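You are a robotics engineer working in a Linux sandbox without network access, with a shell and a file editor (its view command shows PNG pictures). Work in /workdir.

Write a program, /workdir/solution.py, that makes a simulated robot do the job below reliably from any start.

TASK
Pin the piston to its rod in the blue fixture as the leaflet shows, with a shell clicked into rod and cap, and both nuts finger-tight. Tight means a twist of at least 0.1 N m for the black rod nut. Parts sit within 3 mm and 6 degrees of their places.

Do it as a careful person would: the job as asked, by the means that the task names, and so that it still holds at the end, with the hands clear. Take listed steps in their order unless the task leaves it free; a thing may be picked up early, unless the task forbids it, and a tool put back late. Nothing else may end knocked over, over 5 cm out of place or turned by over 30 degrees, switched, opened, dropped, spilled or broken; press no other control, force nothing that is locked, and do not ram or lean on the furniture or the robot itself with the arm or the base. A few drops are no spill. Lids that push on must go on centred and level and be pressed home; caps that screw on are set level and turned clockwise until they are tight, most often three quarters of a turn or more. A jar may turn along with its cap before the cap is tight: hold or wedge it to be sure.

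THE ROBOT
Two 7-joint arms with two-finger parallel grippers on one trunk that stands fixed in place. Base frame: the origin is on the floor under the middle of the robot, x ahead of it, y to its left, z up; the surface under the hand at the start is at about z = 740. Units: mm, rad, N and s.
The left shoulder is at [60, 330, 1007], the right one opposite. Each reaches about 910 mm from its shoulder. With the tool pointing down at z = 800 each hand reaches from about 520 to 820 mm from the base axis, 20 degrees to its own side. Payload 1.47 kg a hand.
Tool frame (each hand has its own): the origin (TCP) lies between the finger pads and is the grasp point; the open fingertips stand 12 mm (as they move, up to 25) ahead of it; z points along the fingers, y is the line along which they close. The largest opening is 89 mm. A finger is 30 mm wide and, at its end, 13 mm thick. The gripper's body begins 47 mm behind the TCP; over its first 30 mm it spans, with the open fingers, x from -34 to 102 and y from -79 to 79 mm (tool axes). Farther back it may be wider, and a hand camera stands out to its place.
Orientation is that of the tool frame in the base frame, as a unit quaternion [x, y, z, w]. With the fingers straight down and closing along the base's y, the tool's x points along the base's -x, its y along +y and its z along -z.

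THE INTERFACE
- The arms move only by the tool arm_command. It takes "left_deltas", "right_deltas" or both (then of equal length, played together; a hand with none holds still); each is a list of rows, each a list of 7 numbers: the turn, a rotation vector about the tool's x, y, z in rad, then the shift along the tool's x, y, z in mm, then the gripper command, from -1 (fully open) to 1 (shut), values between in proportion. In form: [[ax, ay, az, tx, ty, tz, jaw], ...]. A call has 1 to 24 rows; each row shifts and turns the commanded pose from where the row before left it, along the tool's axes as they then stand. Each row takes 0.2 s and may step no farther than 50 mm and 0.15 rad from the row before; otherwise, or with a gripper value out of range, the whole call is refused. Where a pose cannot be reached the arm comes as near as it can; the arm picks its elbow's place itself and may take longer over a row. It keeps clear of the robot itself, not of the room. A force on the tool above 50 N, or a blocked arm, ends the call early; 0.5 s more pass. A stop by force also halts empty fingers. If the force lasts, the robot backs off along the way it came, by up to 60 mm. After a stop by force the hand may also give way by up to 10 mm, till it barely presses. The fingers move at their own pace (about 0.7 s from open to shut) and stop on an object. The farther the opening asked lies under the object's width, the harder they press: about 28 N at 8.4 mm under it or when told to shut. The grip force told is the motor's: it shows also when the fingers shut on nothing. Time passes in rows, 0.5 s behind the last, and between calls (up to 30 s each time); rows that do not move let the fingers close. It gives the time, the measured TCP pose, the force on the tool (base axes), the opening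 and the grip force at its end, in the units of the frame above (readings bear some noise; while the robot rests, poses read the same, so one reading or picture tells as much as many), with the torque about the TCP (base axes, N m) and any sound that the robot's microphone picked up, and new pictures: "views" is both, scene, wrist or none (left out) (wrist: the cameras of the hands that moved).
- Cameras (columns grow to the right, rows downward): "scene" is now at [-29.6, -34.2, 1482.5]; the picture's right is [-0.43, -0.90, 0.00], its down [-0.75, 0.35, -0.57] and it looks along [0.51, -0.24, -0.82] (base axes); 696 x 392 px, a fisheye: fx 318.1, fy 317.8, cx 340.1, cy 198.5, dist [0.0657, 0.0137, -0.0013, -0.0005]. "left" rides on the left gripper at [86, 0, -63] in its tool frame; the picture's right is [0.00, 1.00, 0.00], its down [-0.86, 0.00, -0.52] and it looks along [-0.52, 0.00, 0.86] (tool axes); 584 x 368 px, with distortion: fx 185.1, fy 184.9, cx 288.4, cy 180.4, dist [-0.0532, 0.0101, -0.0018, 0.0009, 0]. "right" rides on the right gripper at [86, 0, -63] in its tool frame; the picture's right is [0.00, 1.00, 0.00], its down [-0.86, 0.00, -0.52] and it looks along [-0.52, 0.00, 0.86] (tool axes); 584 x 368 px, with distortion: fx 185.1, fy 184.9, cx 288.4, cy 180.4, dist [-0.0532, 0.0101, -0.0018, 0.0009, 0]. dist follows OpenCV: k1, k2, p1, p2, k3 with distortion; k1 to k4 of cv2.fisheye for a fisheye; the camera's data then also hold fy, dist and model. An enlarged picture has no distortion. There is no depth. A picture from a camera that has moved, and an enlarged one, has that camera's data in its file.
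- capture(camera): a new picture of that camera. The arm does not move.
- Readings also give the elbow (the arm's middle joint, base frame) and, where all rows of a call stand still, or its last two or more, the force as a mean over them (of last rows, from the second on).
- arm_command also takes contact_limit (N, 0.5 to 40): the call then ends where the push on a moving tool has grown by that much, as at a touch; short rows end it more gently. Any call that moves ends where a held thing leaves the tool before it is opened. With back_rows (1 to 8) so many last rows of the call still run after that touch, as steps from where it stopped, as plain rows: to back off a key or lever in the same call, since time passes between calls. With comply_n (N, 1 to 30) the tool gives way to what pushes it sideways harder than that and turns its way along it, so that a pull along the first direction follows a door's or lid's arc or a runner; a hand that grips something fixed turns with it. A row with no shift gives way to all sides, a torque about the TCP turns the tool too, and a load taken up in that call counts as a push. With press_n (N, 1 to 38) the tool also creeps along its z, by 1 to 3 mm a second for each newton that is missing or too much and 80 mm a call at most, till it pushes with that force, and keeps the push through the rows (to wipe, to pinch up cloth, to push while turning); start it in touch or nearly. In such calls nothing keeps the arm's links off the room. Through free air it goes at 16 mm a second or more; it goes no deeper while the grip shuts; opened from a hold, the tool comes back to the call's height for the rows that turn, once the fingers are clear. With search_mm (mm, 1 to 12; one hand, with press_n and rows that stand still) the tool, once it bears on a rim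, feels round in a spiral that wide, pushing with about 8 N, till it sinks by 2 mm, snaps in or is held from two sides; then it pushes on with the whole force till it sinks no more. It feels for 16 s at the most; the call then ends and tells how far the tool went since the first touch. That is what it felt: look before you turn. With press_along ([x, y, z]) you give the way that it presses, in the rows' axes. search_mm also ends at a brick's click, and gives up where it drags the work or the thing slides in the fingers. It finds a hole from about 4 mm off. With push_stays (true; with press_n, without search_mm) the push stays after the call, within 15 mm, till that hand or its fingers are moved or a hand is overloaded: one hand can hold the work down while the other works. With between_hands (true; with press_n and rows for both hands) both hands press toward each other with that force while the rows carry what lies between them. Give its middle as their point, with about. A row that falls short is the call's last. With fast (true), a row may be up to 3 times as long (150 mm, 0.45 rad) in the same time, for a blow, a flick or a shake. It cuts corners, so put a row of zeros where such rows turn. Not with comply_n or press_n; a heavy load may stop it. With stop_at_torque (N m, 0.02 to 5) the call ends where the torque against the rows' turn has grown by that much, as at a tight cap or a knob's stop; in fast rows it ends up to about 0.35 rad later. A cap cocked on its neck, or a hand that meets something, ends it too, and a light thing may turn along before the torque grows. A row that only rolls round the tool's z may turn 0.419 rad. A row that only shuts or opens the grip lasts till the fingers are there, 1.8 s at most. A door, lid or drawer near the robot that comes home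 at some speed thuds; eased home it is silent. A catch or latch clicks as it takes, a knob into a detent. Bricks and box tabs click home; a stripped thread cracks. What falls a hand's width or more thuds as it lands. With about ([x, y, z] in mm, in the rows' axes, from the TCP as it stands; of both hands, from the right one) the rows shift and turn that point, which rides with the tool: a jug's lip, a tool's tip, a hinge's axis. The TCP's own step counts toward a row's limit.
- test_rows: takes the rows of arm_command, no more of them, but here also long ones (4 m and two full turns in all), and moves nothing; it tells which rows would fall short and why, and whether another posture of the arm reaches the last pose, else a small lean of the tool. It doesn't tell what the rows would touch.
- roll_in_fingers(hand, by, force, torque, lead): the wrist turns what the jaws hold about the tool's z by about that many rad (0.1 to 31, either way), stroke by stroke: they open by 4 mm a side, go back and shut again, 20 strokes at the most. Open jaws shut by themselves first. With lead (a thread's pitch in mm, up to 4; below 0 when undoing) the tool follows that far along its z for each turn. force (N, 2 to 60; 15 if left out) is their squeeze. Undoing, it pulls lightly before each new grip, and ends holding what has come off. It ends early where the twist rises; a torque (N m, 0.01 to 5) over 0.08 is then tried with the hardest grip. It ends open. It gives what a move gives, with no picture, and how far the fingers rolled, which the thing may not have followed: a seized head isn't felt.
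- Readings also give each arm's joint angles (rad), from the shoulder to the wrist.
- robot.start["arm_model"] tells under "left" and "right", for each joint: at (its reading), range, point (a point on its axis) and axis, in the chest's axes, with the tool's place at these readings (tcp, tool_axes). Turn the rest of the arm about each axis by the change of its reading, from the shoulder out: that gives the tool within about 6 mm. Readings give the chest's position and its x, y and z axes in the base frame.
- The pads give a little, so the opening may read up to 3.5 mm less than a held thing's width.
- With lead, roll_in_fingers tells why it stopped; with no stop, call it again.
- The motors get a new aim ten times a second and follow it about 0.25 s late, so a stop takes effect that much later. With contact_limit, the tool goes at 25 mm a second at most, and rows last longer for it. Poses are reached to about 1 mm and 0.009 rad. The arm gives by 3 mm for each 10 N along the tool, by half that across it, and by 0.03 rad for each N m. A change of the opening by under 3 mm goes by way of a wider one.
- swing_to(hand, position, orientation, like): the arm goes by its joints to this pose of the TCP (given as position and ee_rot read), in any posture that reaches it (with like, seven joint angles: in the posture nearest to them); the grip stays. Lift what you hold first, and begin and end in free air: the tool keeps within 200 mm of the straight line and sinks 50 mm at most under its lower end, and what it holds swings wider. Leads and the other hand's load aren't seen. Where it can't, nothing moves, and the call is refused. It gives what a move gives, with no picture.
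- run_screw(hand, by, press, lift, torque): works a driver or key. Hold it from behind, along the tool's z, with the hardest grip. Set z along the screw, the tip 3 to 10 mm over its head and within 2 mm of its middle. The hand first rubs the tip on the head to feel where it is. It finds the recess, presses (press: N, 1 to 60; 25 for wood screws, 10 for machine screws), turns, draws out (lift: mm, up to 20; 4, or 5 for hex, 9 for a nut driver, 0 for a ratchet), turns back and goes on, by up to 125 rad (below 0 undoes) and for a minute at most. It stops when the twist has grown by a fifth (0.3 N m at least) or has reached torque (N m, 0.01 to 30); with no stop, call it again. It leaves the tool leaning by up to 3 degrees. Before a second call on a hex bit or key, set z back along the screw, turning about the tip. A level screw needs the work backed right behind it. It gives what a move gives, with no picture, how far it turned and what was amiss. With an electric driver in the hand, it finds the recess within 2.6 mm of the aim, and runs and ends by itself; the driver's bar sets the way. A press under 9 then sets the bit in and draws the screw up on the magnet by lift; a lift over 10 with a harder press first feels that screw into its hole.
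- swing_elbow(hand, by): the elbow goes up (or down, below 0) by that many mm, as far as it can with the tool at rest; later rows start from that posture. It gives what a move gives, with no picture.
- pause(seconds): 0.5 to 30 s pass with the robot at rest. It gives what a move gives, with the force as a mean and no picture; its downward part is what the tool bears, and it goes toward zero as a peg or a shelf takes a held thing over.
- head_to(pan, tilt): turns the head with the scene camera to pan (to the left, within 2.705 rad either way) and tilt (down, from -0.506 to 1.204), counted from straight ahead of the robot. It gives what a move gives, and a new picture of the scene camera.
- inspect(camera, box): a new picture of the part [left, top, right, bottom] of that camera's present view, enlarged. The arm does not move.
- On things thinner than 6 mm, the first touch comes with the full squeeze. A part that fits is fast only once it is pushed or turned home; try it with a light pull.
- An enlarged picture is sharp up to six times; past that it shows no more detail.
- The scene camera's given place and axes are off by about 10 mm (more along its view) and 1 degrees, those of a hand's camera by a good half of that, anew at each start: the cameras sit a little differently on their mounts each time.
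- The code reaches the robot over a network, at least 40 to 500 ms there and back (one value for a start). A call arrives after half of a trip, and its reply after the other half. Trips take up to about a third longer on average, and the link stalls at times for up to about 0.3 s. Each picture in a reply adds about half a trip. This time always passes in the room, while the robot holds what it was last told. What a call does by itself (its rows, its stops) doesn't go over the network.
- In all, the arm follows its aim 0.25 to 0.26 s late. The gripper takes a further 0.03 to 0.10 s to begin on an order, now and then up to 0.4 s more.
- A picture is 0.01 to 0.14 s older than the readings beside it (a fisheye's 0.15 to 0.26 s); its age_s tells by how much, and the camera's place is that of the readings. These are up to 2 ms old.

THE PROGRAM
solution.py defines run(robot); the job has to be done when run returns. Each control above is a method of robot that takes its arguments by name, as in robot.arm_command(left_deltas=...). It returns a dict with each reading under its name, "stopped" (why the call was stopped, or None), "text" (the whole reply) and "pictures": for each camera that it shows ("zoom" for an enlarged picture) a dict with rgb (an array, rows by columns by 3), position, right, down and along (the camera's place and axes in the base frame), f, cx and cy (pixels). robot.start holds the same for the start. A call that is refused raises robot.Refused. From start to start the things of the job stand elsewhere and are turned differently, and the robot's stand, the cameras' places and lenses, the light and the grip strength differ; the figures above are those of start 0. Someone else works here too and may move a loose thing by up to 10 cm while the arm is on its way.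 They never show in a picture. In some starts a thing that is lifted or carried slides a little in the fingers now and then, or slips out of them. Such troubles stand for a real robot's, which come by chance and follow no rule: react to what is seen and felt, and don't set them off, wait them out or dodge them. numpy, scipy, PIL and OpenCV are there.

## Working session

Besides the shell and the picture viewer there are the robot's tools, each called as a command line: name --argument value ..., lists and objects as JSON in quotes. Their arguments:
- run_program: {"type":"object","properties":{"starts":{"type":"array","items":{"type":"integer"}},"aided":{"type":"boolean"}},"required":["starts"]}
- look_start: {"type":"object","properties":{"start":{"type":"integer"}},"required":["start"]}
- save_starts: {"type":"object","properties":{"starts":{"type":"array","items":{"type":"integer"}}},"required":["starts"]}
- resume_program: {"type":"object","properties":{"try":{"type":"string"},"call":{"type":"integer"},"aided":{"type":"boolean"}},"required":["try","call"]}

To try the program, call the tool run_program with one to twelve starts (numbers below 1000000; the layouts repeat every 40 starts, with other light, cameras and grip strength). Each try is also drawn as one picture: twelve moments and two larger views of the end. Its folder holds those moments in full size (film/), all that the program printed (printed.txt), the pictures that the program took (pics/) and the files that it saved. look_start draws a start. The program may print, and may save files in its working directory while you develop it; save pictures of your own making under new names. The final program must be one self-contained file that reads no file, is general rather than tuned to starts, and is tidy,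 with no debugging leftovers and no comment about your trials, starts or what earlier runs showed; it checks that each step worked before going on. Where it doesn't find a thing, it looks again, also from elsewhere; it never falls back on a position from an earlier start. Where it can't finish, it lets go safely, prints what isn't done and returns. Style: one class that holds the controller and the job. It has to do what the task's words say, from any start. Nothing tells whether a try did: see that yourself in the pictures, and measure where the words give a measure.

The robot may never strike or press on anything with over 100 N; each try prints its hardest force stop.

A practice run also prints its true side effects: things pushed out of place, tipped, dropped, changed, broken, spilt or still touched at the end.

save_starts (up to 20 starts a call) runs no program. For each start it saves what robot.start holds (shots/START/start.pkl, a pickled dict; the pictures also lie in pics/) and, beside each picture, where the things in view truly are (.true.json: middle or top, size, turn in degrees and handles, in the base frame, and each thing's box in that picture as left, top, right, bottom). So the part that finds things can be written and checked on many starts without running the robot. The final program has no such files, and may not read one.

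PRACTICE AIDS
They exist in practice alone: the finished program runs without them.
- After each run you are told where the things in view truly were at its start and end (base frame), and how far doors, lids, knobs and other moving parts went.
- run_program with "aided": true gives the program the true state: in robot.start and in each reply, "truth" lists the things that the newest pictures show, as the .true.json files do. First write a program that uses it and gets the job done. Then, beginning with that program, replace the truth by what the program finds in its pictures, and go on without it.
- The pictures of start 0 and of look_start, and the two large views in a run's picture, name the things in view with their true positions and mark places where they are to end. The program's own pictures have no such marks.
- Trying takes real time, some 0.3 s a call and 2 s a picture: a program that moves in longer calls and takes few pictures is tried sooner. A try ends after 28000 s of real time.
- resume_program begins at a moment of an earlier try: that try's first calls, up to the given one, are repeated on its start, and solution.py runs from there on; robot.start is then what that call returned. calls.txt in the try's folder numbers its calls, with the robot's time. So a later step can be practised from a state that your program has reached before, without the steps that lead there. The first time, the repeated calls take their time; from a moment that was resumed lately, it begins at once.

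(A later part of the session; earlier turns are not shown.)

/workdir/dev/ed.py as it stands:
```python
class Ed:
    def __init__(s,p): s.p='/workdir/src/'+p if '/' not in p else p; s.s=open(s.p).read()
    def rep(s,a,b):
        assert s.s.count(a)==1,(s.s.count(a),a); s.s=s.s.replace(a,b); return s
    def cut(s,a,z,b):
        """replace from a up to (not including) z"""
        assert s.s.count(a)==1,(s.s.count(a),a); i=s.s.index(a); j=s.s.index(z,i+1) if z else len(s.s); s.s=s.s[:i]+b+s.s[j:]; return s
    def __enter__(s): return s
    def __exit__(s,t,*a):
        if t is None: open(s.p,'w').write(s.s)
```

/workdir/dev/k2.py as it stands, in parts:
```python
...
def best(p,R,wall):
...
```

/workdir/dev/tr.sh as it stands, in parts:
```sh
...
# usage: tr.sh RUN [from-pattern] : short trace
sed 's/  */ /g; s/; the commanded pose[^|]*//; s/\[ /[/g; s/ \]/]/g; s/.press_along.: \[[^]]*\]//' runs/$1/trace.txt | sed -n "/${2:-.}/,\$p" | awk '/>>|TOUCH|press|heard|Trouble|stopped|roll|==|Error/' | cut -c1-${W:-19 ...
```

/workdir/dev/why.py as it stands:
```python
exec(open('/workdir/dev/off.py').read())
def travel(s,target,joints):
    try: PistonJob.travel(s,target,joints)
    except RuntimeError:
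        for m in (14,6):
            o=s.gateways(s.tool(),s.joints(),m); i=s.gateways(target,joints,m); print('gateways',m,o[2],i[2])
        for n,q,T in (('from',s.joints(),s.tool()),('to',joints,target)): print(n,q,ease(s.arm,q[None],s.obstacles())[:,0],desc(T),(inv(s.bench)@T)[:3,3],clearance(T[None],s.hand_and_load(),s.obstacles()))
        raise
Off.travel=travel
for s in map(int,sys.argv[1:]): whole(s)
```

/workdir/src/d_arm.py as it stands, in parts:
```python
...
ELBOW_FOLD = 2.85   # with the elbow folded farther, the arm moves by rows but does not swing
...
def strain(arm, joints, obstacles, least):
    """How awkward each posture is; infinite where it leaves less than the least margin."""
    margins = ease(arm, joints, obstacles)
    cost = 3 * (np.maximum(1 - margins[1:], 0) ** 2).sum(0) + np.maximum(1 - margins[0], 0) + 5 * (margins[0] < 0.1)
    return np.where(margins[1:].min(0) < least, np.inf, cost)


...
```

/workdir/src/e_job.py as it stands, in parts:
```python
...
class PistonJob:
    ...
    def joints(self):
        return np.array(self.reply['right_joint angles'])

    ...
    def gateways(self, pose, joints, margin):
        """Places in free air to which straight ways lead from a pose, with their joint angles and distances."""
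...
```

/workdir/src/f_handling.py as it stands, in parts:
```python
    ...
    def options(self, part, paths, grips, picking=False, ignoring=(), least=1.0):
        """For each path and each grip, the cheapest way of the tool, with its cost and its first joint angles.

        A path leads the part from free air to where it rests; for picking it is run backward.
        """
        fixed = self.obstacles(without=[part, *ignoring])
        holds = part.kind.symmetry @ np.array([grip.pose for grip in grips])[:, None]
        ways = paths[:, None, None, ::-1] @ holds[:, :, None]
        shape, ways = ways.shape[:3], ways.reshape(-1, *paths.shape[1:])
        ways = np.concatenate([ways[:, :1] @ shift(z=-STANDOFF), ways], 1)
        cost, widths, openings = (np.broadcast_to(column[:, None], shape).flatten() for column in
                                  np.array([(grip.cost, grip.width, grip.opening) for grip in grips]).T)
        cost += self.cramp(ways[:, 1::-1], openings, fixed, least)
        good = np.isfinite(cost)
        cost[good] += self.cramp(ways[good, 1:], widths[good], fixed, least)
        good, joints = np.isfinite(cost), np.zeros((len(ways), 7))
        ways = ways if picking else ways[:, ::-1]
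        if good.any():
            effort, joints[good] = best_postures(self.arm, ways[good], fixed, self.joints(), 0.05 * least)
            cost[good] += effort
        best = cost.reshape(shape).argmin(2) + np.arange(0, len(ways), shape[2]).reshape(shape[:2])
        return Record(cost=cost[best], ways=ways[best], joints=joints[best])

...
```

```bash
cd /workdir && python3 - <<'EOF'
exec(open('/workdir/dev/ed.py').read())
with Ed('d_arm.py') as e:
    e.rep("+ np.maximum(1 - margins[0], 0) + 5 * (margins[0] < 0.1)\n","+ np.maximum(1 - margins[0], 0)\n")
with Ed('f_handling.py') as e:
    e.rep("        return Record(cost=cost[best], ways","""        for way in best[np.isfinite(cost[best]) & (joints[best, 3] > ELBOW_FOLD - 0.03)]:
            if best.size > len(grips) or not len(self.gateways(ways[way, 0], joints[way], 10)[0]):
                cost[way] = np.inf
        return Record(cost=cost[best], ways""")
EOF
sed -n 1,200p runs/020_start13/trace.txt >/dev/null; W=200 bash dev/tr.sh 020_start13 "seat_rod1" | grep -v survey | sed -E 's/ \[\(\[.*//' | grep -B12 "does not go down"; python3 dev/why.py 1 13
```

```text
Trouble: the rod lies badly in the hand.
>> hand rod share 0.95 n469 change [-0.08 0.31 -0.02 0.06 -0. 0.] at [-44.08 198.94 48.57 -110.19 29.29 110.29]
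>> hand rod share 0.95 n469 change [-0.31 -0.2 0.18 0.04 -0.02 -0.07] at [-45.5 199.4 50.56 -110.96 30.02 110.06]
 [205] t331 arm_c n11 {'contact_limit': 2} at [-42.83 197.8 22.92] F[-0.1 0.1 -4.2] M[0.09 0.14 0.02] gap 80.1 stopped in row 9 : TOUCH
>> felt True rod [-46.02 199.91 9.26 -110.59 29.15 110.13]
>> plan rod cost 8.3 ends t20a-30U -> t70a0D 0.7s
>> see rod share 0.88 n502 change [0.28 -0.31 0.05 0. -0.07 -0.01] at [-45.66 199.75 9.7 -110.53 29.46 110.4]
>> hand rod share 0.93 n470 change [0.25 0.21 0.33 0.12 0.14 0.39] at [-45.35 199.34 49.17 -110.29 29.34 110.18]
>> hand rod share 0.85 n469 change [0.64 0.06 0. -0.21 0.21 -0.] at [-49.73 -0.15 204.93 0.09 0.12 0.16]
>> felt False rod [0.65 -0.69 168.07 -0.19 -0.63 -0.16]
 [235] t380 arm_c n13 {'contact_limit': 6} at [-13.4 -0.75 155.1] F[0.8 0.5 -2.3] M[0.05 0.07 0.] gap 80.2 stopped in row 10 : TOUCH
>> felt True rod [0.44 -0.85 159.28 0.29 -0.7 -0.24]
Trouble: the rod does not go down between the bosses.
1  |piston 7sk:t60a-99U>t60a0U FAIL RuntimeError('the piston lies badly in the hand') 3s n13
13  |piston 11sk:t50a-5D>t50a0D |rod 9en:t0a165U>t90a0D |pin 6en:t20a180D>t20a-0D D0 D0 D0 D1 |push |shell1 1ed:t0a97U>t0a-90U |shell2 2ed:t0a64U>t0a112U |cap 19:t20a-158D>L 15:t60a-120U>L D1 8:t30a120U>t60a0D |nut1 4fl:t0a2U>t0a0U |nut2 9fl:t0a146U>t0a0U d1 D2 56s n239
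```

```bash
cd /workdir && grep -B12 -A8 "does not go down" runs/020_start13/trace.txt | sed 's/  */ /g; s/; the commanded pose[^|]*//' | cut -c1-200
```

```text
 [228] t367 arm_c n1 at [-63.1 -0.1 201.51] F[-0.1 0.4 -3.8] M[-0.06 0.06 0.03] gap 80.2 
 [229] inspect hand rod
>> hand rod share 0.85 n469 change [ 0.64 0.06 0. -0.21 0.21 -0. ] at [-49.73 -0.15 204.93 0.09 0.12 0.16] [([-50.1, 1.1, 158.8], -90.0, 0)]
 [230] t370 arm_c n4 at [-14.3 1.25 194. ] F[ 0.8 0.3 -3.8] M[0.04 0.03 0.01] gap 80.2 
 [231] t372 arm_c n1 at [-15.1 1.25 188.1 ] F[ 1.1 0.1 -4.9] M[0. 0.09 0.01] gap 80.2 
 [232] t373 arm_c n2 at [-13.4 -0.45 184.2 ] F[ 0.4 0. -4.8] M[0. 0.05 0. ] gap 80.2 
 [233] t374 arm_c n1 at [-13.8 -0.35 180.6 ] F[-0.5 0.1 -4.1] M[ 0.02 0.08 -0.02] gap 80.2 
 glide err [ 0.06 -0.6 -0.55 -0.1 0.01 -0.09]
 [234] t377 arm_c n12 {'contact_limit': 4} at [-13.2 -0.65 163.9 ] F[ 0.3 0.1 -5.1] M[ 0.01 0.12 -0.01] gap 79.8 
>> felt False rod [ 0.65 -0.69 168.07 -0.19 -0.63 -0.16]
 [235] t380 arm_c n13 {'contact_limit': 6} at [-13.4 -0.75 155.1 ] F[ 0.8 0.5 -2.3] M[0.05 0.07 0. ] gap 80.2 stopped in row 10 : TOUCH
>> felt True rod [ 0.44 -0.85 159.28 0.29 -0.7 -0.24]
Trouble: the rod does not go down between the bosses.
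 [236] t380 arm_c n1 at [-13.3 -0.65 155.4 ] F[ 0.5 0.5 -2.8] M[0.07 0.02 0.01] gap 80.2 
 [237] t383 arm_c n7 at [-64.4 0.6 201.31] F[-0.2 -0.5 -5. ] M[-0.01 0.04 0. ] gap 80.2 
 [238] inspect hand rod
>> hand rod share 0.89 n455 change [ 4.94 -0.23 1.87 0.01 0.63 -0.34] at [-50.38 0.37 199.88 -0.8 0.66 0.15] [([-52.1, 1.1, 153.8], -90.0, 1)]
 [239] t386 arm_c n3 at [-64.26 36.4 249.21] F[ 0.3 -0.9 -4.5] M[-0.03 0.05 0.02] gap 80.2 
 [240] t390 swing n0 at [-14.1 92.05 209.9 ] F[ 0. 0. -4.1] M[-0.1 0.18 0.02] gap 80.2 dq 0.03 q [-0.91 -0.46 1.36 2.46 -1.33 0.42 0.52] 
 [241] t393 swing n0 at [-52.29 194.59 83.01] F[ 0. 0.4 -4.9] M[0.08 0.18 0. ] gap 80.2 dq 0.01 q [-1.59 -0.43 2.2 2.23 0.07 0.52 1.13] 
 [242] t394 arm_c n1 at [-46.69 198.89 63.71] F[-1.1 -0.8 -5.1] M[0.1 0.16 0.04] gap 80.2 
```

```bash
cd /workdir && wc -l src/*.py dev/*.py && cat src/a_geometry.py src/b_models.py
```

```text
   236 src/a_geometry.py
   227 src/b_models.py
   268 src/c_vision.py
   126 src/d_arm.py
   435 src/e_job.py
   255 src/f_handling.py
   180 src/g_steps.py
    46 src/h_whole.py
     4 src/z_run.py
    25 dev/armview.py
    29 dev/b1.py
    80 dev/b2.py
    80 dev/b3.py
    60 dev/base.py
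     8 dev/build.py
    60 dev/bundle.py
    61 dev/dimfit.py
    17 dev/e1.py
    27 dev/e2.py
    34 dev/e3.py
    50 dev/e4.py
    10 dev/ed.py
     8 dev/f1.py
    19 dev/f2.py
    17 dev/f3.py
    21 dev/f4.py
    21 dev/f5.py
    30 dev/f6.py
    29 dev/f7.py
    20 dev/fake.py
   120 dev/geo.py
    99 dev/harness.py
    13 dev/inhand.py
    15 dev/k1.py
    18 dev/k2.py
    32 dev/kin.py
    49 dev/lib.py
    61 dev/models.py
    13 dev/mont.py
     2 dev/o_all.py
    39 dev/off.py
    35 dev/p_all.py
    12 dev/plib.py
     7 dev/t_all.py
    16 dev/t_collect.py
    17 dev/t_creep.py
    24 dev/t_prec.py
    22 dev/t_ref.py
    32 dev/tri.py
     4 dev/v4.py
    10 dev/why.py
  3123 total
"""Pins the piston to its rod in the blue fixture, clicks in both shells, fits the cap and tightens the nuts.

The right arm does the work. Its camera is calibrated on the fixture and on its own fingers, parts are located by
fitting the edges of their models to enlarged pictures, and every grip and way is checked against a box model of
the bench. Poses are 4 x 4 matrices; lengths are in mm.
"""
from functools import lru_cache
from types import SimpleNamespace as Record

import cv2
import numpy as np
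from numpy.linalg import inv, norm
from scipy.spatial.transform import Rotation

X, Y, Z = 0, 1, 2


# ---------------------------------------------------------------- poses

def frame(position=(0, 0, 0), axes=np.eye(3)):
    pose = np.eye(4)
    pose[:3, :3], pose[:3, 3] = axes, position
    return pose


def squared(position, axes):
    """The pose with these x, y and z axes, made exactly square."""
    return frame(position, Rotation.from_matrix(np.transpose(axes)).as_matrix())


def shift(x=0, y=0, z=0):
    return frame((x, y, z))


def twist(step):
    return frame(step[:3], Rotation.from_rotvec(step[3:]).as_matrix())


def untwist(pose):
    return np.r_[pose[:3, 3], Rotation.from_matrix(pose[:3, :3]).as_rotvec()]


def compound(step, pose):
    """The pose shifted, and turned about its own origin, by a step that is given in the outer axes."""
    return frame(pose[:3, 3] + step[:3], twist(step)[:3, :3] @ pose[:3, :3])


def turn(axis, degrees):
    return twist(np.eye(6)[3 + axis] * np.radians(degrees))


def apply(pose, points):
    return np.asarray(points, float) @ pose[:3, :3].T + pose[:3, 3]


def offset(a, b):
    """Distance in mm and angle in degrees between two poses."""
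    step = untwist(inv(a) @ b)
    return norm(step[:3]), np.degrees(norm(step[3:]))


def hand_axes(azimuth, tilt):
    """Tool pointing down with its camera toward the azimuth, then tilted to point that way."""
    return turn(Z, azimuth) @ turn(Y, -tilt) @ turn(X, 180)


def densify(ways, step, angle=0.12):
    """Fills ways (count x corners x 4 x 4) with poses no farther apart than step and angle."""
    poses = [ways[:, 0]]
    for a, b in zip(ways.swapaxes(0, 1)[:-1], ways.swapaxes(0, 1)[1:]):
        slide = b[:, :3, 3] - a[:, :3, 3]
        spin = Rotation.from_matrix(a[:, :3, :3].swapaxes(1, 2) @ b[:, :3, :3]).as_rotvec()
        count = int(max(norm(slide, axis=1).max() / step, norm(spin, axis=1).max() / angle)) + 1
        for share in np.arange(1, count + 1) / count:
            pose = a.copy()
            pose[:, :3, :3] = a[:, :3, :3] @ Rotation.from_rotvec(share * spin).as_matrix()
            pose[:, :3, 3] += share * slide
            poses.append(pose)
    return np.stack(poses, 1)


# ---------------------------------------------------------------- boxes, for keeping clear of things

def block(x0, x1, y0, y1, z0, z1, pose=np.eye(4), margin=0):
    low, high = np.array([x0, y0, z0], float), np.array([x1, y1, z1], float)
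    return pose @ frame((low + high) / 2), abs(high - low) / 2 + margin


def block_pair(x0, x1, y0, y1, z0, z1, margin=0):
    return [block(x0, x1, side * y0, side * y1, z0, z1, margin=margin) for side in (1, -1)]


def blocks(items):
    return Record(pose=np.array([pose for pose, _ in items]), half=np.array([half for _, half in items]))


def gather(placed):
    """One set of boxes from (boxes, pose) pairs."""
    return Record(pose=np.concatenate([pose @ boxes.pose for boxes, pose in placed]),
                  half=np.concatenate([boxes.half for boxes, _ in placed]))


def point_distance(points, boxes):
    """Distance of every point (... x 3) from every box (last axis of the result)."""
    axes = boxes.pose[:, :3, :3]
    local = points @ axes.transpose(1, 0, 2).reshape(3, -1) - (boxes.pose[:, None, :3, 3] @ axes).ravel()
    beyond = np.maximum(abs(local) - boxes.half.ravel(), 0).reshape(*points.shape[:-1], -1, 3)
    return np.sqrt(np.einsum('...i,...i', beyond, beyond))


def separation(pose_a, half_a, pose_b, half_b):
    """Widest gap between paired boxes along any separating axis; negative where they overlap."""
    axes_a = pose_a[:, :3, :3].swapaxes(1, 2)
    rotation = axes_a @ pose_b[:, :3, :3]
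    centre = (axes_a @ (pose_b[:, :3, 3] - pose_a[:, :3, 3])[..., None])
    own, other = np.broadcast_to(np.eye(3), rotation.shape), rotation.swapaxes(1, 2)
    axes = np.concatenate([own, other, np.cross(own[:, :, None], other[:, None]).reshape(-1, 9, 3)], 1)
    length = norm(axes, axis=2)
    gaps = (abs(axes @ centre) - abs(axes) @ half_a[..., None] - abs(axes @ rotation) @ half_b[..., None])[..., 0]
    return np.where(length > 1e-3, gaps / np.maximum(length, 1e-3), -np.inf).max(1)


def clearance(poses, moving, fixed, far=20.0):
    """Least gap (up to far) between the moving boxes, put at each of the poses, and the fixed ones."""
    flat = poses.reshape(-1, 4, 4)
    least = np.full(len(flat), float(far))
    for first in range(0, len(flat), 500):
        placed = flat[first:first + 500, None] @ moving.pose
        reach = norm(moving.half, axis=1)[:, None] + far
        which, a, b = np.nonzero(point_distance(placed[..., :3, 3], fixed) < reach)
        gaps = separation(placed[which, a], moving.half[a], fixed.pose[b], fixed.half[b])
        np.minimum.at(least, first + which, gaps)
    return least.reshape(poses.shape[:-2])


# ---------------------------------------------------------------- meshes, for finding things in pictures

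def loft(rings, closed=False):
    """Skin over equally long rings of points; open ends get lids."""
    rings = np.asarray(rings, float)
    count, size = rings.shape[:2]
    faces = []
    for i in range(count if closed else count - 1):
        for j in range(size):
            a, b = i * size + j, i * size + (j + 1) % size
            c, d = (i + 1) % count * size + (j + 1) % size, (i + 1) % count * size + j
            faces += [(a, b, c), (a, c, d)]
    if not closed:
        last = (count - 1) * size
        for j in range(1, size - 1):
            faces += [(0, j + 1, j), (last, last + j, last + j + 1)]
    points, faces = rings.reshape(-1, 3), np.array(faces)
    return points, faces if np.linalg.det(points[faces]).sum() > 0 else faces[:, ::-1]


def prism(outline, axis, low, high):
    return loft([np.insert(np.array(outline, float), axis, level, axis=1) for level in (low, high)])


def cuboid(x0, x1, y0, y1, z0, z1):
    return prism([(x0, y0), (x1, y0), (x1, y1), (x0, y1)], Z, z0, z1)


def lathe(profile, axis, centre=(0, 0), arc=None, count=24):
    """A closed (radius, height) profile turned about an axis."""
    radius, height = np.array(profile, float).T
    angles = np.linspace(*np.radians(arc), count + 1) if arc else np.arange(count) * 2 * np.pi / count
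    return loft([np.insert(np.outer(radius, (np.cos(a), np.sin(a))) + centre, axis, height, axis=1)
                 for a in angles], closed=not arc)


def tube(inner, outer, low, high, axis, centre=(0, 0), arc=None, count=24):
    return lathe([(inner, low), (outer, low), (outer, high), (inner, high)], axis, centre, arc, count)


def post(profile, centre=(0, 0), count=16):
    """An upright solid with the given (radius, height) sections."""
    angles = np.arange(count) * 2 * np.pi / count
    circle = np.c_[np.cos(angles), np.sin(angles)]
    return loft([np.insert(radius * circle + centre, Z, height, axis=1) for radius, height in profile])


def band(pairs, half_width):
    """A solid between pairs of (y, z) points, reaching half_width to both sides along x."""
    return loft([[(-half_width, *a), (half_width, *a), (half_width, *b), (-half_width, *b)] for a, b in pairs])


def mirrored(pieces, axis):
    flip = np.where(np.arange(3) == axis, -1.0, 1.0)
    return pieces + [(points * flip, faces[:, ::-1]) for points, faces in pieces]


def mesh(pieces):
    """Joins pieces and lists their edges, each with the two faces that meet in it."""
    starts = np.cumsum([0] + [len(points) for points, _ in pieces])
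    points = np.concatenate([points for points, _ in pieces])
    faces = np.concatenate([faces + start for (_, faces), start in zip(pieces, starts)])
    normals = np.cross(points[faces[:, 1]] - points[faces[:, 0]], points[faces[:, 2]] - points[faces[:, 0]])
    normals /= np.maximum(norm(normals, axis=1), 1e-9)[:, None]
    sides = np.concatenate([faces[:, [0, 1]], faces[:, [1, 2]], faces[:, [2, 0]]])
    order = np.argsort(sides.min(1) * len(points) + sides.max(1), kind='stable')
    edges, meeting = sides[order][::2], (order % len(faces)).reshape(-1, 2)
    bend = (normals[meeting[:, 0]] * normals[meeting[:, 1]]).sum(1)
    keep = bend < 0.9999
    return Record(points=points, faces=faces, normals=normals, edges=edges[keep], meeting=meeting[keep],
                  sharp=bend[keep] < 0.8, level=(normals * points[faces[:, 0]]).sum(1))


def hidden(shape, eye, points):
    """Which of the points the shape hides from the eye."""
    corners = shape.points[shape.faces[shape.normals @ eye > shape.level + 1e-3]] - eye
    sides = np.cross(corners[:, [1, 2, 0]], corners[:, [2, 0, 1]])
    sides /= np.minimum((sides[:, 0] * corners[:, 0]).sum(1), -1e-6)[:, None, None]
    rays = (points - eye).T.astype(np.float32)
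    a, b, c = (sides[:, i].astype(np.float32) @ rays for i in range(3))
    return ((np.minimum(np.minimum(a, b), c) > 0) & (a + b + c > 1 + 0.4 / norm(rays, axis=0))).any(0)


def outline(shape, pose, eye, step, screens=()):
    """Points and directions along the edges that the eye sees past the screens, which are (shape, pose) pairs."""
    local_eye = apply(inv(pose), eye)
    first, second = (shape.normals @ local_eye > shape.level)[shape.meeting].T
    edges = shape.edges[(first != second) | (shape.sharp & first)]
    start = shape.points[edges[:, 0]]
    span = shape.points[edges[:, 1]] - start
    length = norm(span, axis=1)
    count = (length / step + np.arange(len(edges)) * 0.618 % 1).astype(int)
    which = np.repeat(np.arange(len(edges)), count)
    share = (np.arange(len(which)) - (np.cumsum(count) - count)[which] + 0.5) / count[which]
    points = apply(pose, start[which] + share[:, None] * span[which])
    directions = span[which] / length[which, None] @ pose[:3, :3].T
    for screen, place in [(shape, pose), *screens]:
        back = inv(place)
        seen = ~hidden(screen, apply(back, eye), apply(back, points))
        points, directions = points[seen], directions[seen]
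    return points, directions


# ---------------------------------------------------------------- the hand

CAMERA = shift(86, 0, -63) @ turn(Y, -31.231) @ turn(Z, 90)
WIDEST = 89.0


def fingertip(gap):
    """How far the fingertips stand ahead of the TCP at this opening."""
    return np.sqrt(54.7 ** 2 - (gap / 2 - 9.2) ** 2) - 30.1


@lru_cache(maxsize=None)
def hand_boxes(gap):
    y, tip = gap / 2, fingertip(gap)
    return blocks([
        *block_pair(-15.3, 15.3, y, y + 7.1, tip - 42, tip),
        *block_pair(-8, 8, y + 6, y + 14, tip - 42, tip - 7),
        *block_pair(-15, 15, y + 3, y + 19, tip - 47, tip - 37, margin=1),
        *block_pair(-15, 15, y + 3, y + 28, tip - 64, tip - 47, margin=2),
        *block_pair(-8, 8, 52, 79, -85, -38, margin=3),
        block(-22, 22, -54, 54, -75, -45, margin=3), block(-30, 30, -54, 54, -110, -75, margin=3),
        block(-36, 36, -54, 54, -150, -110, margin=3),
        block(-57, -30, -16, 16, -122, -80, margin=4),
        block(-14, 14, -16, 16, -28, 2, frame((83.5, 0, -70)) @ turn(Y, -38), margin=5),
        block(-6, 6, -6, 6, -70, 0, frame((88, 0, -88)) @ turn(Y, 54), margin=4)])


@lru_cache(maxsize=64)
def finger_shapes(gap):
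    """The finger plates, to be seen, and all of the hand that can hide things from its camera."""
    y, tip = gap / 2, fingertip(gap)

    def plate(half, back, short, corner, y0, y1):
        end = tip - short
        return prism([(-half, tip - back), (half, tip - back), (half, end - corner), (half - corner, end),
                      (corner - half, end), (-half, end - corner)], Y, y + y0, y + y1)

    plates = mirrored([plate(15.7, 39.4, 0, 2.2, 2.15, 7.15), plate(14.63, 38.3, 1.1, 1.9, 0.16, 2.15),
                       plate(7.5, 39.4, 7.2, 4, 7.15, 14.1)], Y)
    links = mirrored([cuboid(-16, 16, y + 1, y + 30, tip - 66, tip - 35), cuboid(-9, 9, 50, 80, -85, -37)], Y)
    links.append(cuboid(-24, 24, -56, 56, -80, -43))
    around = mirrored([cuboid(-16.1, 16.1, y - 0.2, y + 7.7, tip - 42, tip + 0.4),
                       cuboid(-8.5, 8.5, y + 6, y + 14.6, tip - 42, tip - 6.7)], Y)
    return Record(plates=mesh(plates), links=mesh(links), whole=mesh(around + links))


# ---------------------------------------------------------------- the bench, in the fixture's frame
# Its origin lies on the table under the assembled rod; x runs along the pin, toward the upright.

TABLE = 739.3
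MAT = (-285, 110, -204, 235)
HOLDER = shift(-140, -100.5)
PISTON_SEAT, PIN_SEAT, ROD_SEAT = shift(0.8, 0, 3.6), shift(1.5, 0, 31.4), shift(z=153.3)
ROD_LENGTH, STUD_SPREAD, STUD_LENGTH, CAP_HEIGHT = 122.0, 32.0, 40.9, 26.5

FIXTURE = Record(
    shape=mesh([
        *mirrored([cuboid(-16.7, 39.7, 24.2, 37.6, 126.25, 135.45),
                   *mirrored([prism([(10.5, 135.45), (17.15, 135.45), (17.15, 143.5), (13.35, 143.5), (10.5, 139.45)],
                                    Y, 25, 38.1)], X),
                   prism([(-35.9, 42), (-16.2, 36.55), (30, 36.55), (30, 46.2), (-35.9, 46.2)], Z, 3.2, 13)], Y),
        cuboid(-41.2, 72, -58.2, 58.2, 0, 3.2), prism([(-60.15, 0), (-41.2, 0), (-41.2, 3.2)], Y, -40.3, 40.3),
        cuboid(39.7, 55.2, -37.6, 37.6, 3.2, 135.45), cuboid(29.75, 39.7, -11.7, 11.7, 23.1, 42.6),
        cuboid(39.6, 39.7, -30.2, 30.2, 79.4, 100.05)]),
    boxes=blocks([block(-60.5, 72.5, -58.5, 58.5, 0, 3.3), block(39.7, 55.5, -38, 38, 0, 135.5),
                  block(29.5, 40, -12, 12, 23, 45), *block_pair(-17, 40, 24, 38, 126, 135.5),
                  *block_pair(-17.3, 17.3, 24, 38, 135, 143.5), *block_pair(-36.5, 30, 36.5, 46.5, 0, 12.8)]))

PIN_HOLDER = Record(
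    shape=mesh([cuboid(-12, 12, -26, 26, 0, 5), cuboid(-12, 12, -9.5, 9.5, 5, 24.7)]),
    boxes=blocks([block(-12, 12, -26, 26, 0, 8), block(-12, 12, -10.5, 10.5, 0, 24.7)]))

SURROUNDINGS = blocks([
    block(-297, 400, -400, 900, -100, 0),                                  # table
    block(-900, 600, -400, -227, -100, 900),                               # side wall
    block(121, 400, -400, 900, 0, 85),                                     # ledge
    block(0, 100, -400, 900, -20, 500, shift(128, 0, 85) @ turn(Y, 35)),   # leaflets
    block(41, 125, 278, 900, 0, 118), block(-52, 6, 337, 900, 0, 50),      # next station
    block(-48, -16, 318, 340, 0, 8), block(-292, -78, 277, 900, 0, 16)])


# ---------------------------------------------------------------- the parts
# In each part's frame x runs along its bore (the nut's runs along z) and z points up as it stands in the fixture;
# cap and shell are drawn hollow side up.

def grips(closing, width, centre, tilts, depths, cost=0.0, name=''):
    """Grips that close along an axis on a centre, tilted about that axis, with the tips so deep past the centre."""
    found = []
    for tilt in tilts:
        for rank, depth in enumerate(depths):
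            for side in (0, 180):
                pose = (frame(centre) @ closing @ hand_axes(0, tilt) @ turn(Z, side)
                        @ shift(z=depth - fingertip(width)))
                found.append(Record(pose=pose, width=width, opening=min(WIDEST, width + 11.0),
                                    cost=cost + 0.4 * rank, name=name))
    return found


def corner_grips(closing, width, point, tilts, cost):
    """Tilted grips for things that lie low: the lower corners of the fingertips come to the point."""
    found = []
    for tilt in tilts:
        along = 8 * np.cos(np.radians(tilt)) * np.sign(tilt), 0, 15 * abs(np.sin(np.radians(tilt)))
        found += grips(closing, width, point + apply(closing, along), (tilt,), (0,), cost)
    return found


def part_kind(pieces, boxes, rests, offered, symmetry=(0, 180), colour='steel', spots=4):
    """A kind of part, with those of the offered grips for which the hand stays clear of the part itself."""
    boxes = blocks(boxes)
    fitting = [grip for grip in offered
               if clearance(grip.pose @ np.array([shift(z=-back) for back in (0, 20, 40)]),
                            hand_boxes(grip.opening), boxes).min() > 1]
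    shape = mesh(pieces)
    low, high = shape.points.min(0), shape.points.max(0)
    return Record(shape=shape, boxes=boxes, grips=fitting, symmetry=np.array([turn(Z, a) for a in symmetry]),
                  rests=[shift(z=-apply(rest, shape.points)[:, Z].min()) @ rest for rest in rests],
                  middle=(low + high) / 2, size=norm(high - low), colour=colour, spots=spots)


def headings(kind, rest, step):
    """The turns about the vertical that give a part, resting this way, all of its different poses."""
    span = 360 / len(kind.symmetry) if abs(rest[Z, Z]) > 0.9 else 360
    return np.linspace(0, span, int(np.ceil(span / step)), endpoint=False)


def settled(kind, pose, level):
    """The pose set exactly flat on a level surface, if the part rests on that."""
    up = pose[Z, :3].round()
    if norm(up - pose[Z, :3]) > 0.15 or abs(apply(pose, kind.shape.points)[:, Z].min() - level) > 4:
        return pose
    pose = pose @ twist(np.r_[0, 0, 0, np.cross(up, pose[Z, :3])])
    return shift(z=level - apply(pose, kind.shape.points)[:, Z].min()) @ pose


ALONG_X, ALONG_Y = turn(Z, 90), np.eye(4)
UPRIGHT, ON_FACE, OVERTURNED = np.eye(4), turn(Y, 90), turn(Y, 180)
ALL_ROUND = range(-180, 180, 10)
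SHELL = tube(19.7, 21.62, -8.45, 8.45, X, arc=(181, 359), count=20)


def piston_kind():
    crown = lathe([(0.1, 0), (36, 0), (36, 15.65), (28.85, 15.65), (28.85, 11.15), (0.1, 11.15)], Z, count=36)
    skirts = mirrored([tube(32.2, 36, 15.65, 49.4, Z, arc=(48.2, 131.8), count=10)], Y)
    bosses = mirrored([tube(9.45, 14.5, 10.8, 28.9, X, (0, 27.6)),
                       *mirrored([cuboid(19.6, 23.25, 11, 26, 11.15, 43.5)], Y)], X)
    boxes = [block(-36, 36, -9.7, 9.7, 0, 16, turn(Z, a)) for a in range(0, 180, 30)]
    boxes += [block(-24, 24, -36, 36, 16, 49.5), block(-30.5, 30.5, -14.5, 14.5, 16, 42.5)]
    offered = grips(ALONG_Y, 72, (0, 0, 34), ALL_ROUND, (13, 9), name='skirts')
    for angle in (-30, -15, 15, 30):
        offered += grips(turn(Z, angle), 72, (0, 0, 34), range(-45, 46, 15), (18, 12), cost=1.5)
    for angle in range(45, 136, 15):
        offered += grips(turn(Z, angle), 72, (0, 0, 10), (-30, -15, 0, 15, 30), (3, -2), cost=2.5)
    for grip in offered:
        grip.opening = 87.0
    return part_kind([crown, *skirts, *bosses], boxes, [UPRIGHT], offered)


def rod_kind():
    def arc(radius, angle):
        return radius * np.cos(angle), -radius * np.sin(angle)

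    corner = np.arcsin(17.6 / 29)
    pairs = [((22, 0), (39.7, 0)), (arc(22, corner / 3), (39.7, -17.6)), (arc(22, corner * 2 / 3), (31, -17.6))]
    pairs += [(arc(22, a), arc(29, a)) for a in np.linspace(corner, np.pi / 2, 6)]
    pairs += [((-a[0], a[1]), (-b[0], b[1])) for a, b in pairs[-2::-1]]
    stud = post([(3.6, 0), (3.6, STUD_LENGTH - 1), (2.8, STUD_LENGTH)], (0, STUD_SPREAD), 12)
    pieces = [band(pairs, 9.65), tube(9.6, 13.55, -9.4, 9.4, X, (0, -122), count=20), *mirrored([stud], Y),
              prism([(-13.2, -23), (13.2, -23), (8.2, -116), (-8.2, -116)], X, -6.1, 6.1)]
    boxes = [*block_pair(-10, 10, 22, 40, -18, 0), block(-10, 10, -22, 22, -29, -21),
             block(-6.7, 6.7, -12.7, 12.7, -109, -29), block(-9.5, 9.5, -13.5, 13.5, -135.5, -108.5),
             *block_pair(-4, 4, 28, 36, 0, STUD_LENGTH)]
    offered = grips(ALONG_Y, 80, (0, 0, -9), [s * t for t in range(40, 145, 5) for s in (1, -1)], (8, 4, 1),
                    name='ends')
    offered += grips(ALONG_Y, 23, (0, 0, -52), [s * t for t in range(30, 160, 10) for s in (1, -1)], (8, 4, 0),
                     cost=0.5)
    return part_kind(pieces, boxes, [ON_FACE], offered)


def cap_kind(lined=False):
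    bore = [(22 * np.cos(a), -22 * np.sin(a)) for a in np.linspace(0, np.pi, 17)]
    pairs = [((y, z), (y, -28.15 if abs(y) < 21.9 else -CAP_HEIGHT)) for y, z in [(39.4, 0), *bore, (-39.4, 0)]]
    holes = [post([(4.4, z - 0.05), (4.4, z + 0.05)], (0, STUD_SPREAD)) for z in (0, -CAP_HEIGHT)]
    boxes = [*block_pair(-10, 10, 22, 40, -CAP_HEIGHT, 0), block(-10, 10, -22, 22, -29, -21)]
    offered = grips(ALONG_Y, 80, (0, 0, -11), range(-70, 71, 10), (9, 4, 0))
    offered += grips(ALONG_Y, 80, (0, 0, -18), range(80, 281, 10), (9, 4, 0))
    offered += grips(ALONG_X, 20, (0, 0, -20), (-20, 0, 20), (7, 2), cost=0.5)
    offered += corner_grips(ALONG_X, 20, (0, 28, -23), range(-60, 61, 10), 2)
    offered += grips(ALONG_X, 20, (0, 0, -20), (160, 180, 200), (10, 5))
    return part_kind([band(pairs, 10), *mirrored(holes, Y), *[SHELL] * lined], boxes, [UPRIGHT, ON_FACE, OVERTURNED],
                     offered, colour='both' if lined else 'steel', spots=6)


def shell_kind():
    offered = grips(ALONG_X, 17, (0, 0, -20.4), (0,), (0,), name='edges')
    offered += corner_grips(ALONG_X, 17, (0, 0, -20.4), (15, 30, 45), 1)
    offered += grips(ALONG_Y, 43, (0, 0, -3), range(-180, 180, 15), (7, 3), cost=2.5)
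    return part_kind([SHELL], [block(-8.5, 8.5, -21.7, 21.7, -21.7, 0)], [UPRIGHT, ON_FACE, OVERTURNED], offered,
                     colour='copper')


def pin_kind():
    body = lathe([(5.8, -28.2), (7.8, -28.2), (9, -27), (9, 27), (7.8, 28.2), (5.8, 28.2)], X)
    offered = grips(ALONG_Y, 18, (0, 0, 0), (-30, 0, 30), (7, 2, -1), cost=1)
    for tilt in range(10, 65, 5):
        for x, cost in ((-29, 0), (-32, 0.7), (-35, 1.4)):
            offered += grips(ALONG_Y, 18, (x, 0, 0), (tilt,), (9, 5, 2), cost, name='end')
    return part_kind([body], [block(-28, 28, -9, 9, -9, 9)], [UPRIGHT], offered)


def pin_pushes():
    """Ways of pushing the pin's near end with a corner of the shut fingertips."""
    return [Record(pose=shift(-28, 0, -1) @ hand_axes(0, tilt) @ shift(-14.3, 0, 0.7 - fingertip(0)) @ turn(Z, side),
                   width=0.0, opening=0.0, cost=abs(tilt - 40) / 20) for tilt in range(20, 65, 5) for side in (0, 180)]


def nut_kind():
    pieces = [post([(8.4, 0), (8.4, 2.1)], count=20), post([(7.42, 2.1), (7.42, 10.55)], count=6),
              post([(4.4, 10.5), (4.4, 10.6)]), post([(4.4, -0.05), (4.4, 0.05)])]
    offered = []
    for angle in range(-24, 25, 8):
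        offered += grips(turn(Z, angle), 13, (0, 0, 4.5), (0,), (0,), cost=abs(angle) / 10, name='flats')
        offered += corner_grips(turn(Z, angle), 13, (0, 0, 2.5), range(15, 61, 9), 1 + abs(angle) / 10)
    return part_kind(pieces, [block(-8.5, 8.5, -8.5, 8.5, 0, 2.2), block(-7.5, 7.5, -7, 7, 0, 10.5)],
                     [UPRIGHT, OVERTURNED], offered, symmetry=range(0, 360, 60), spots=12)
```

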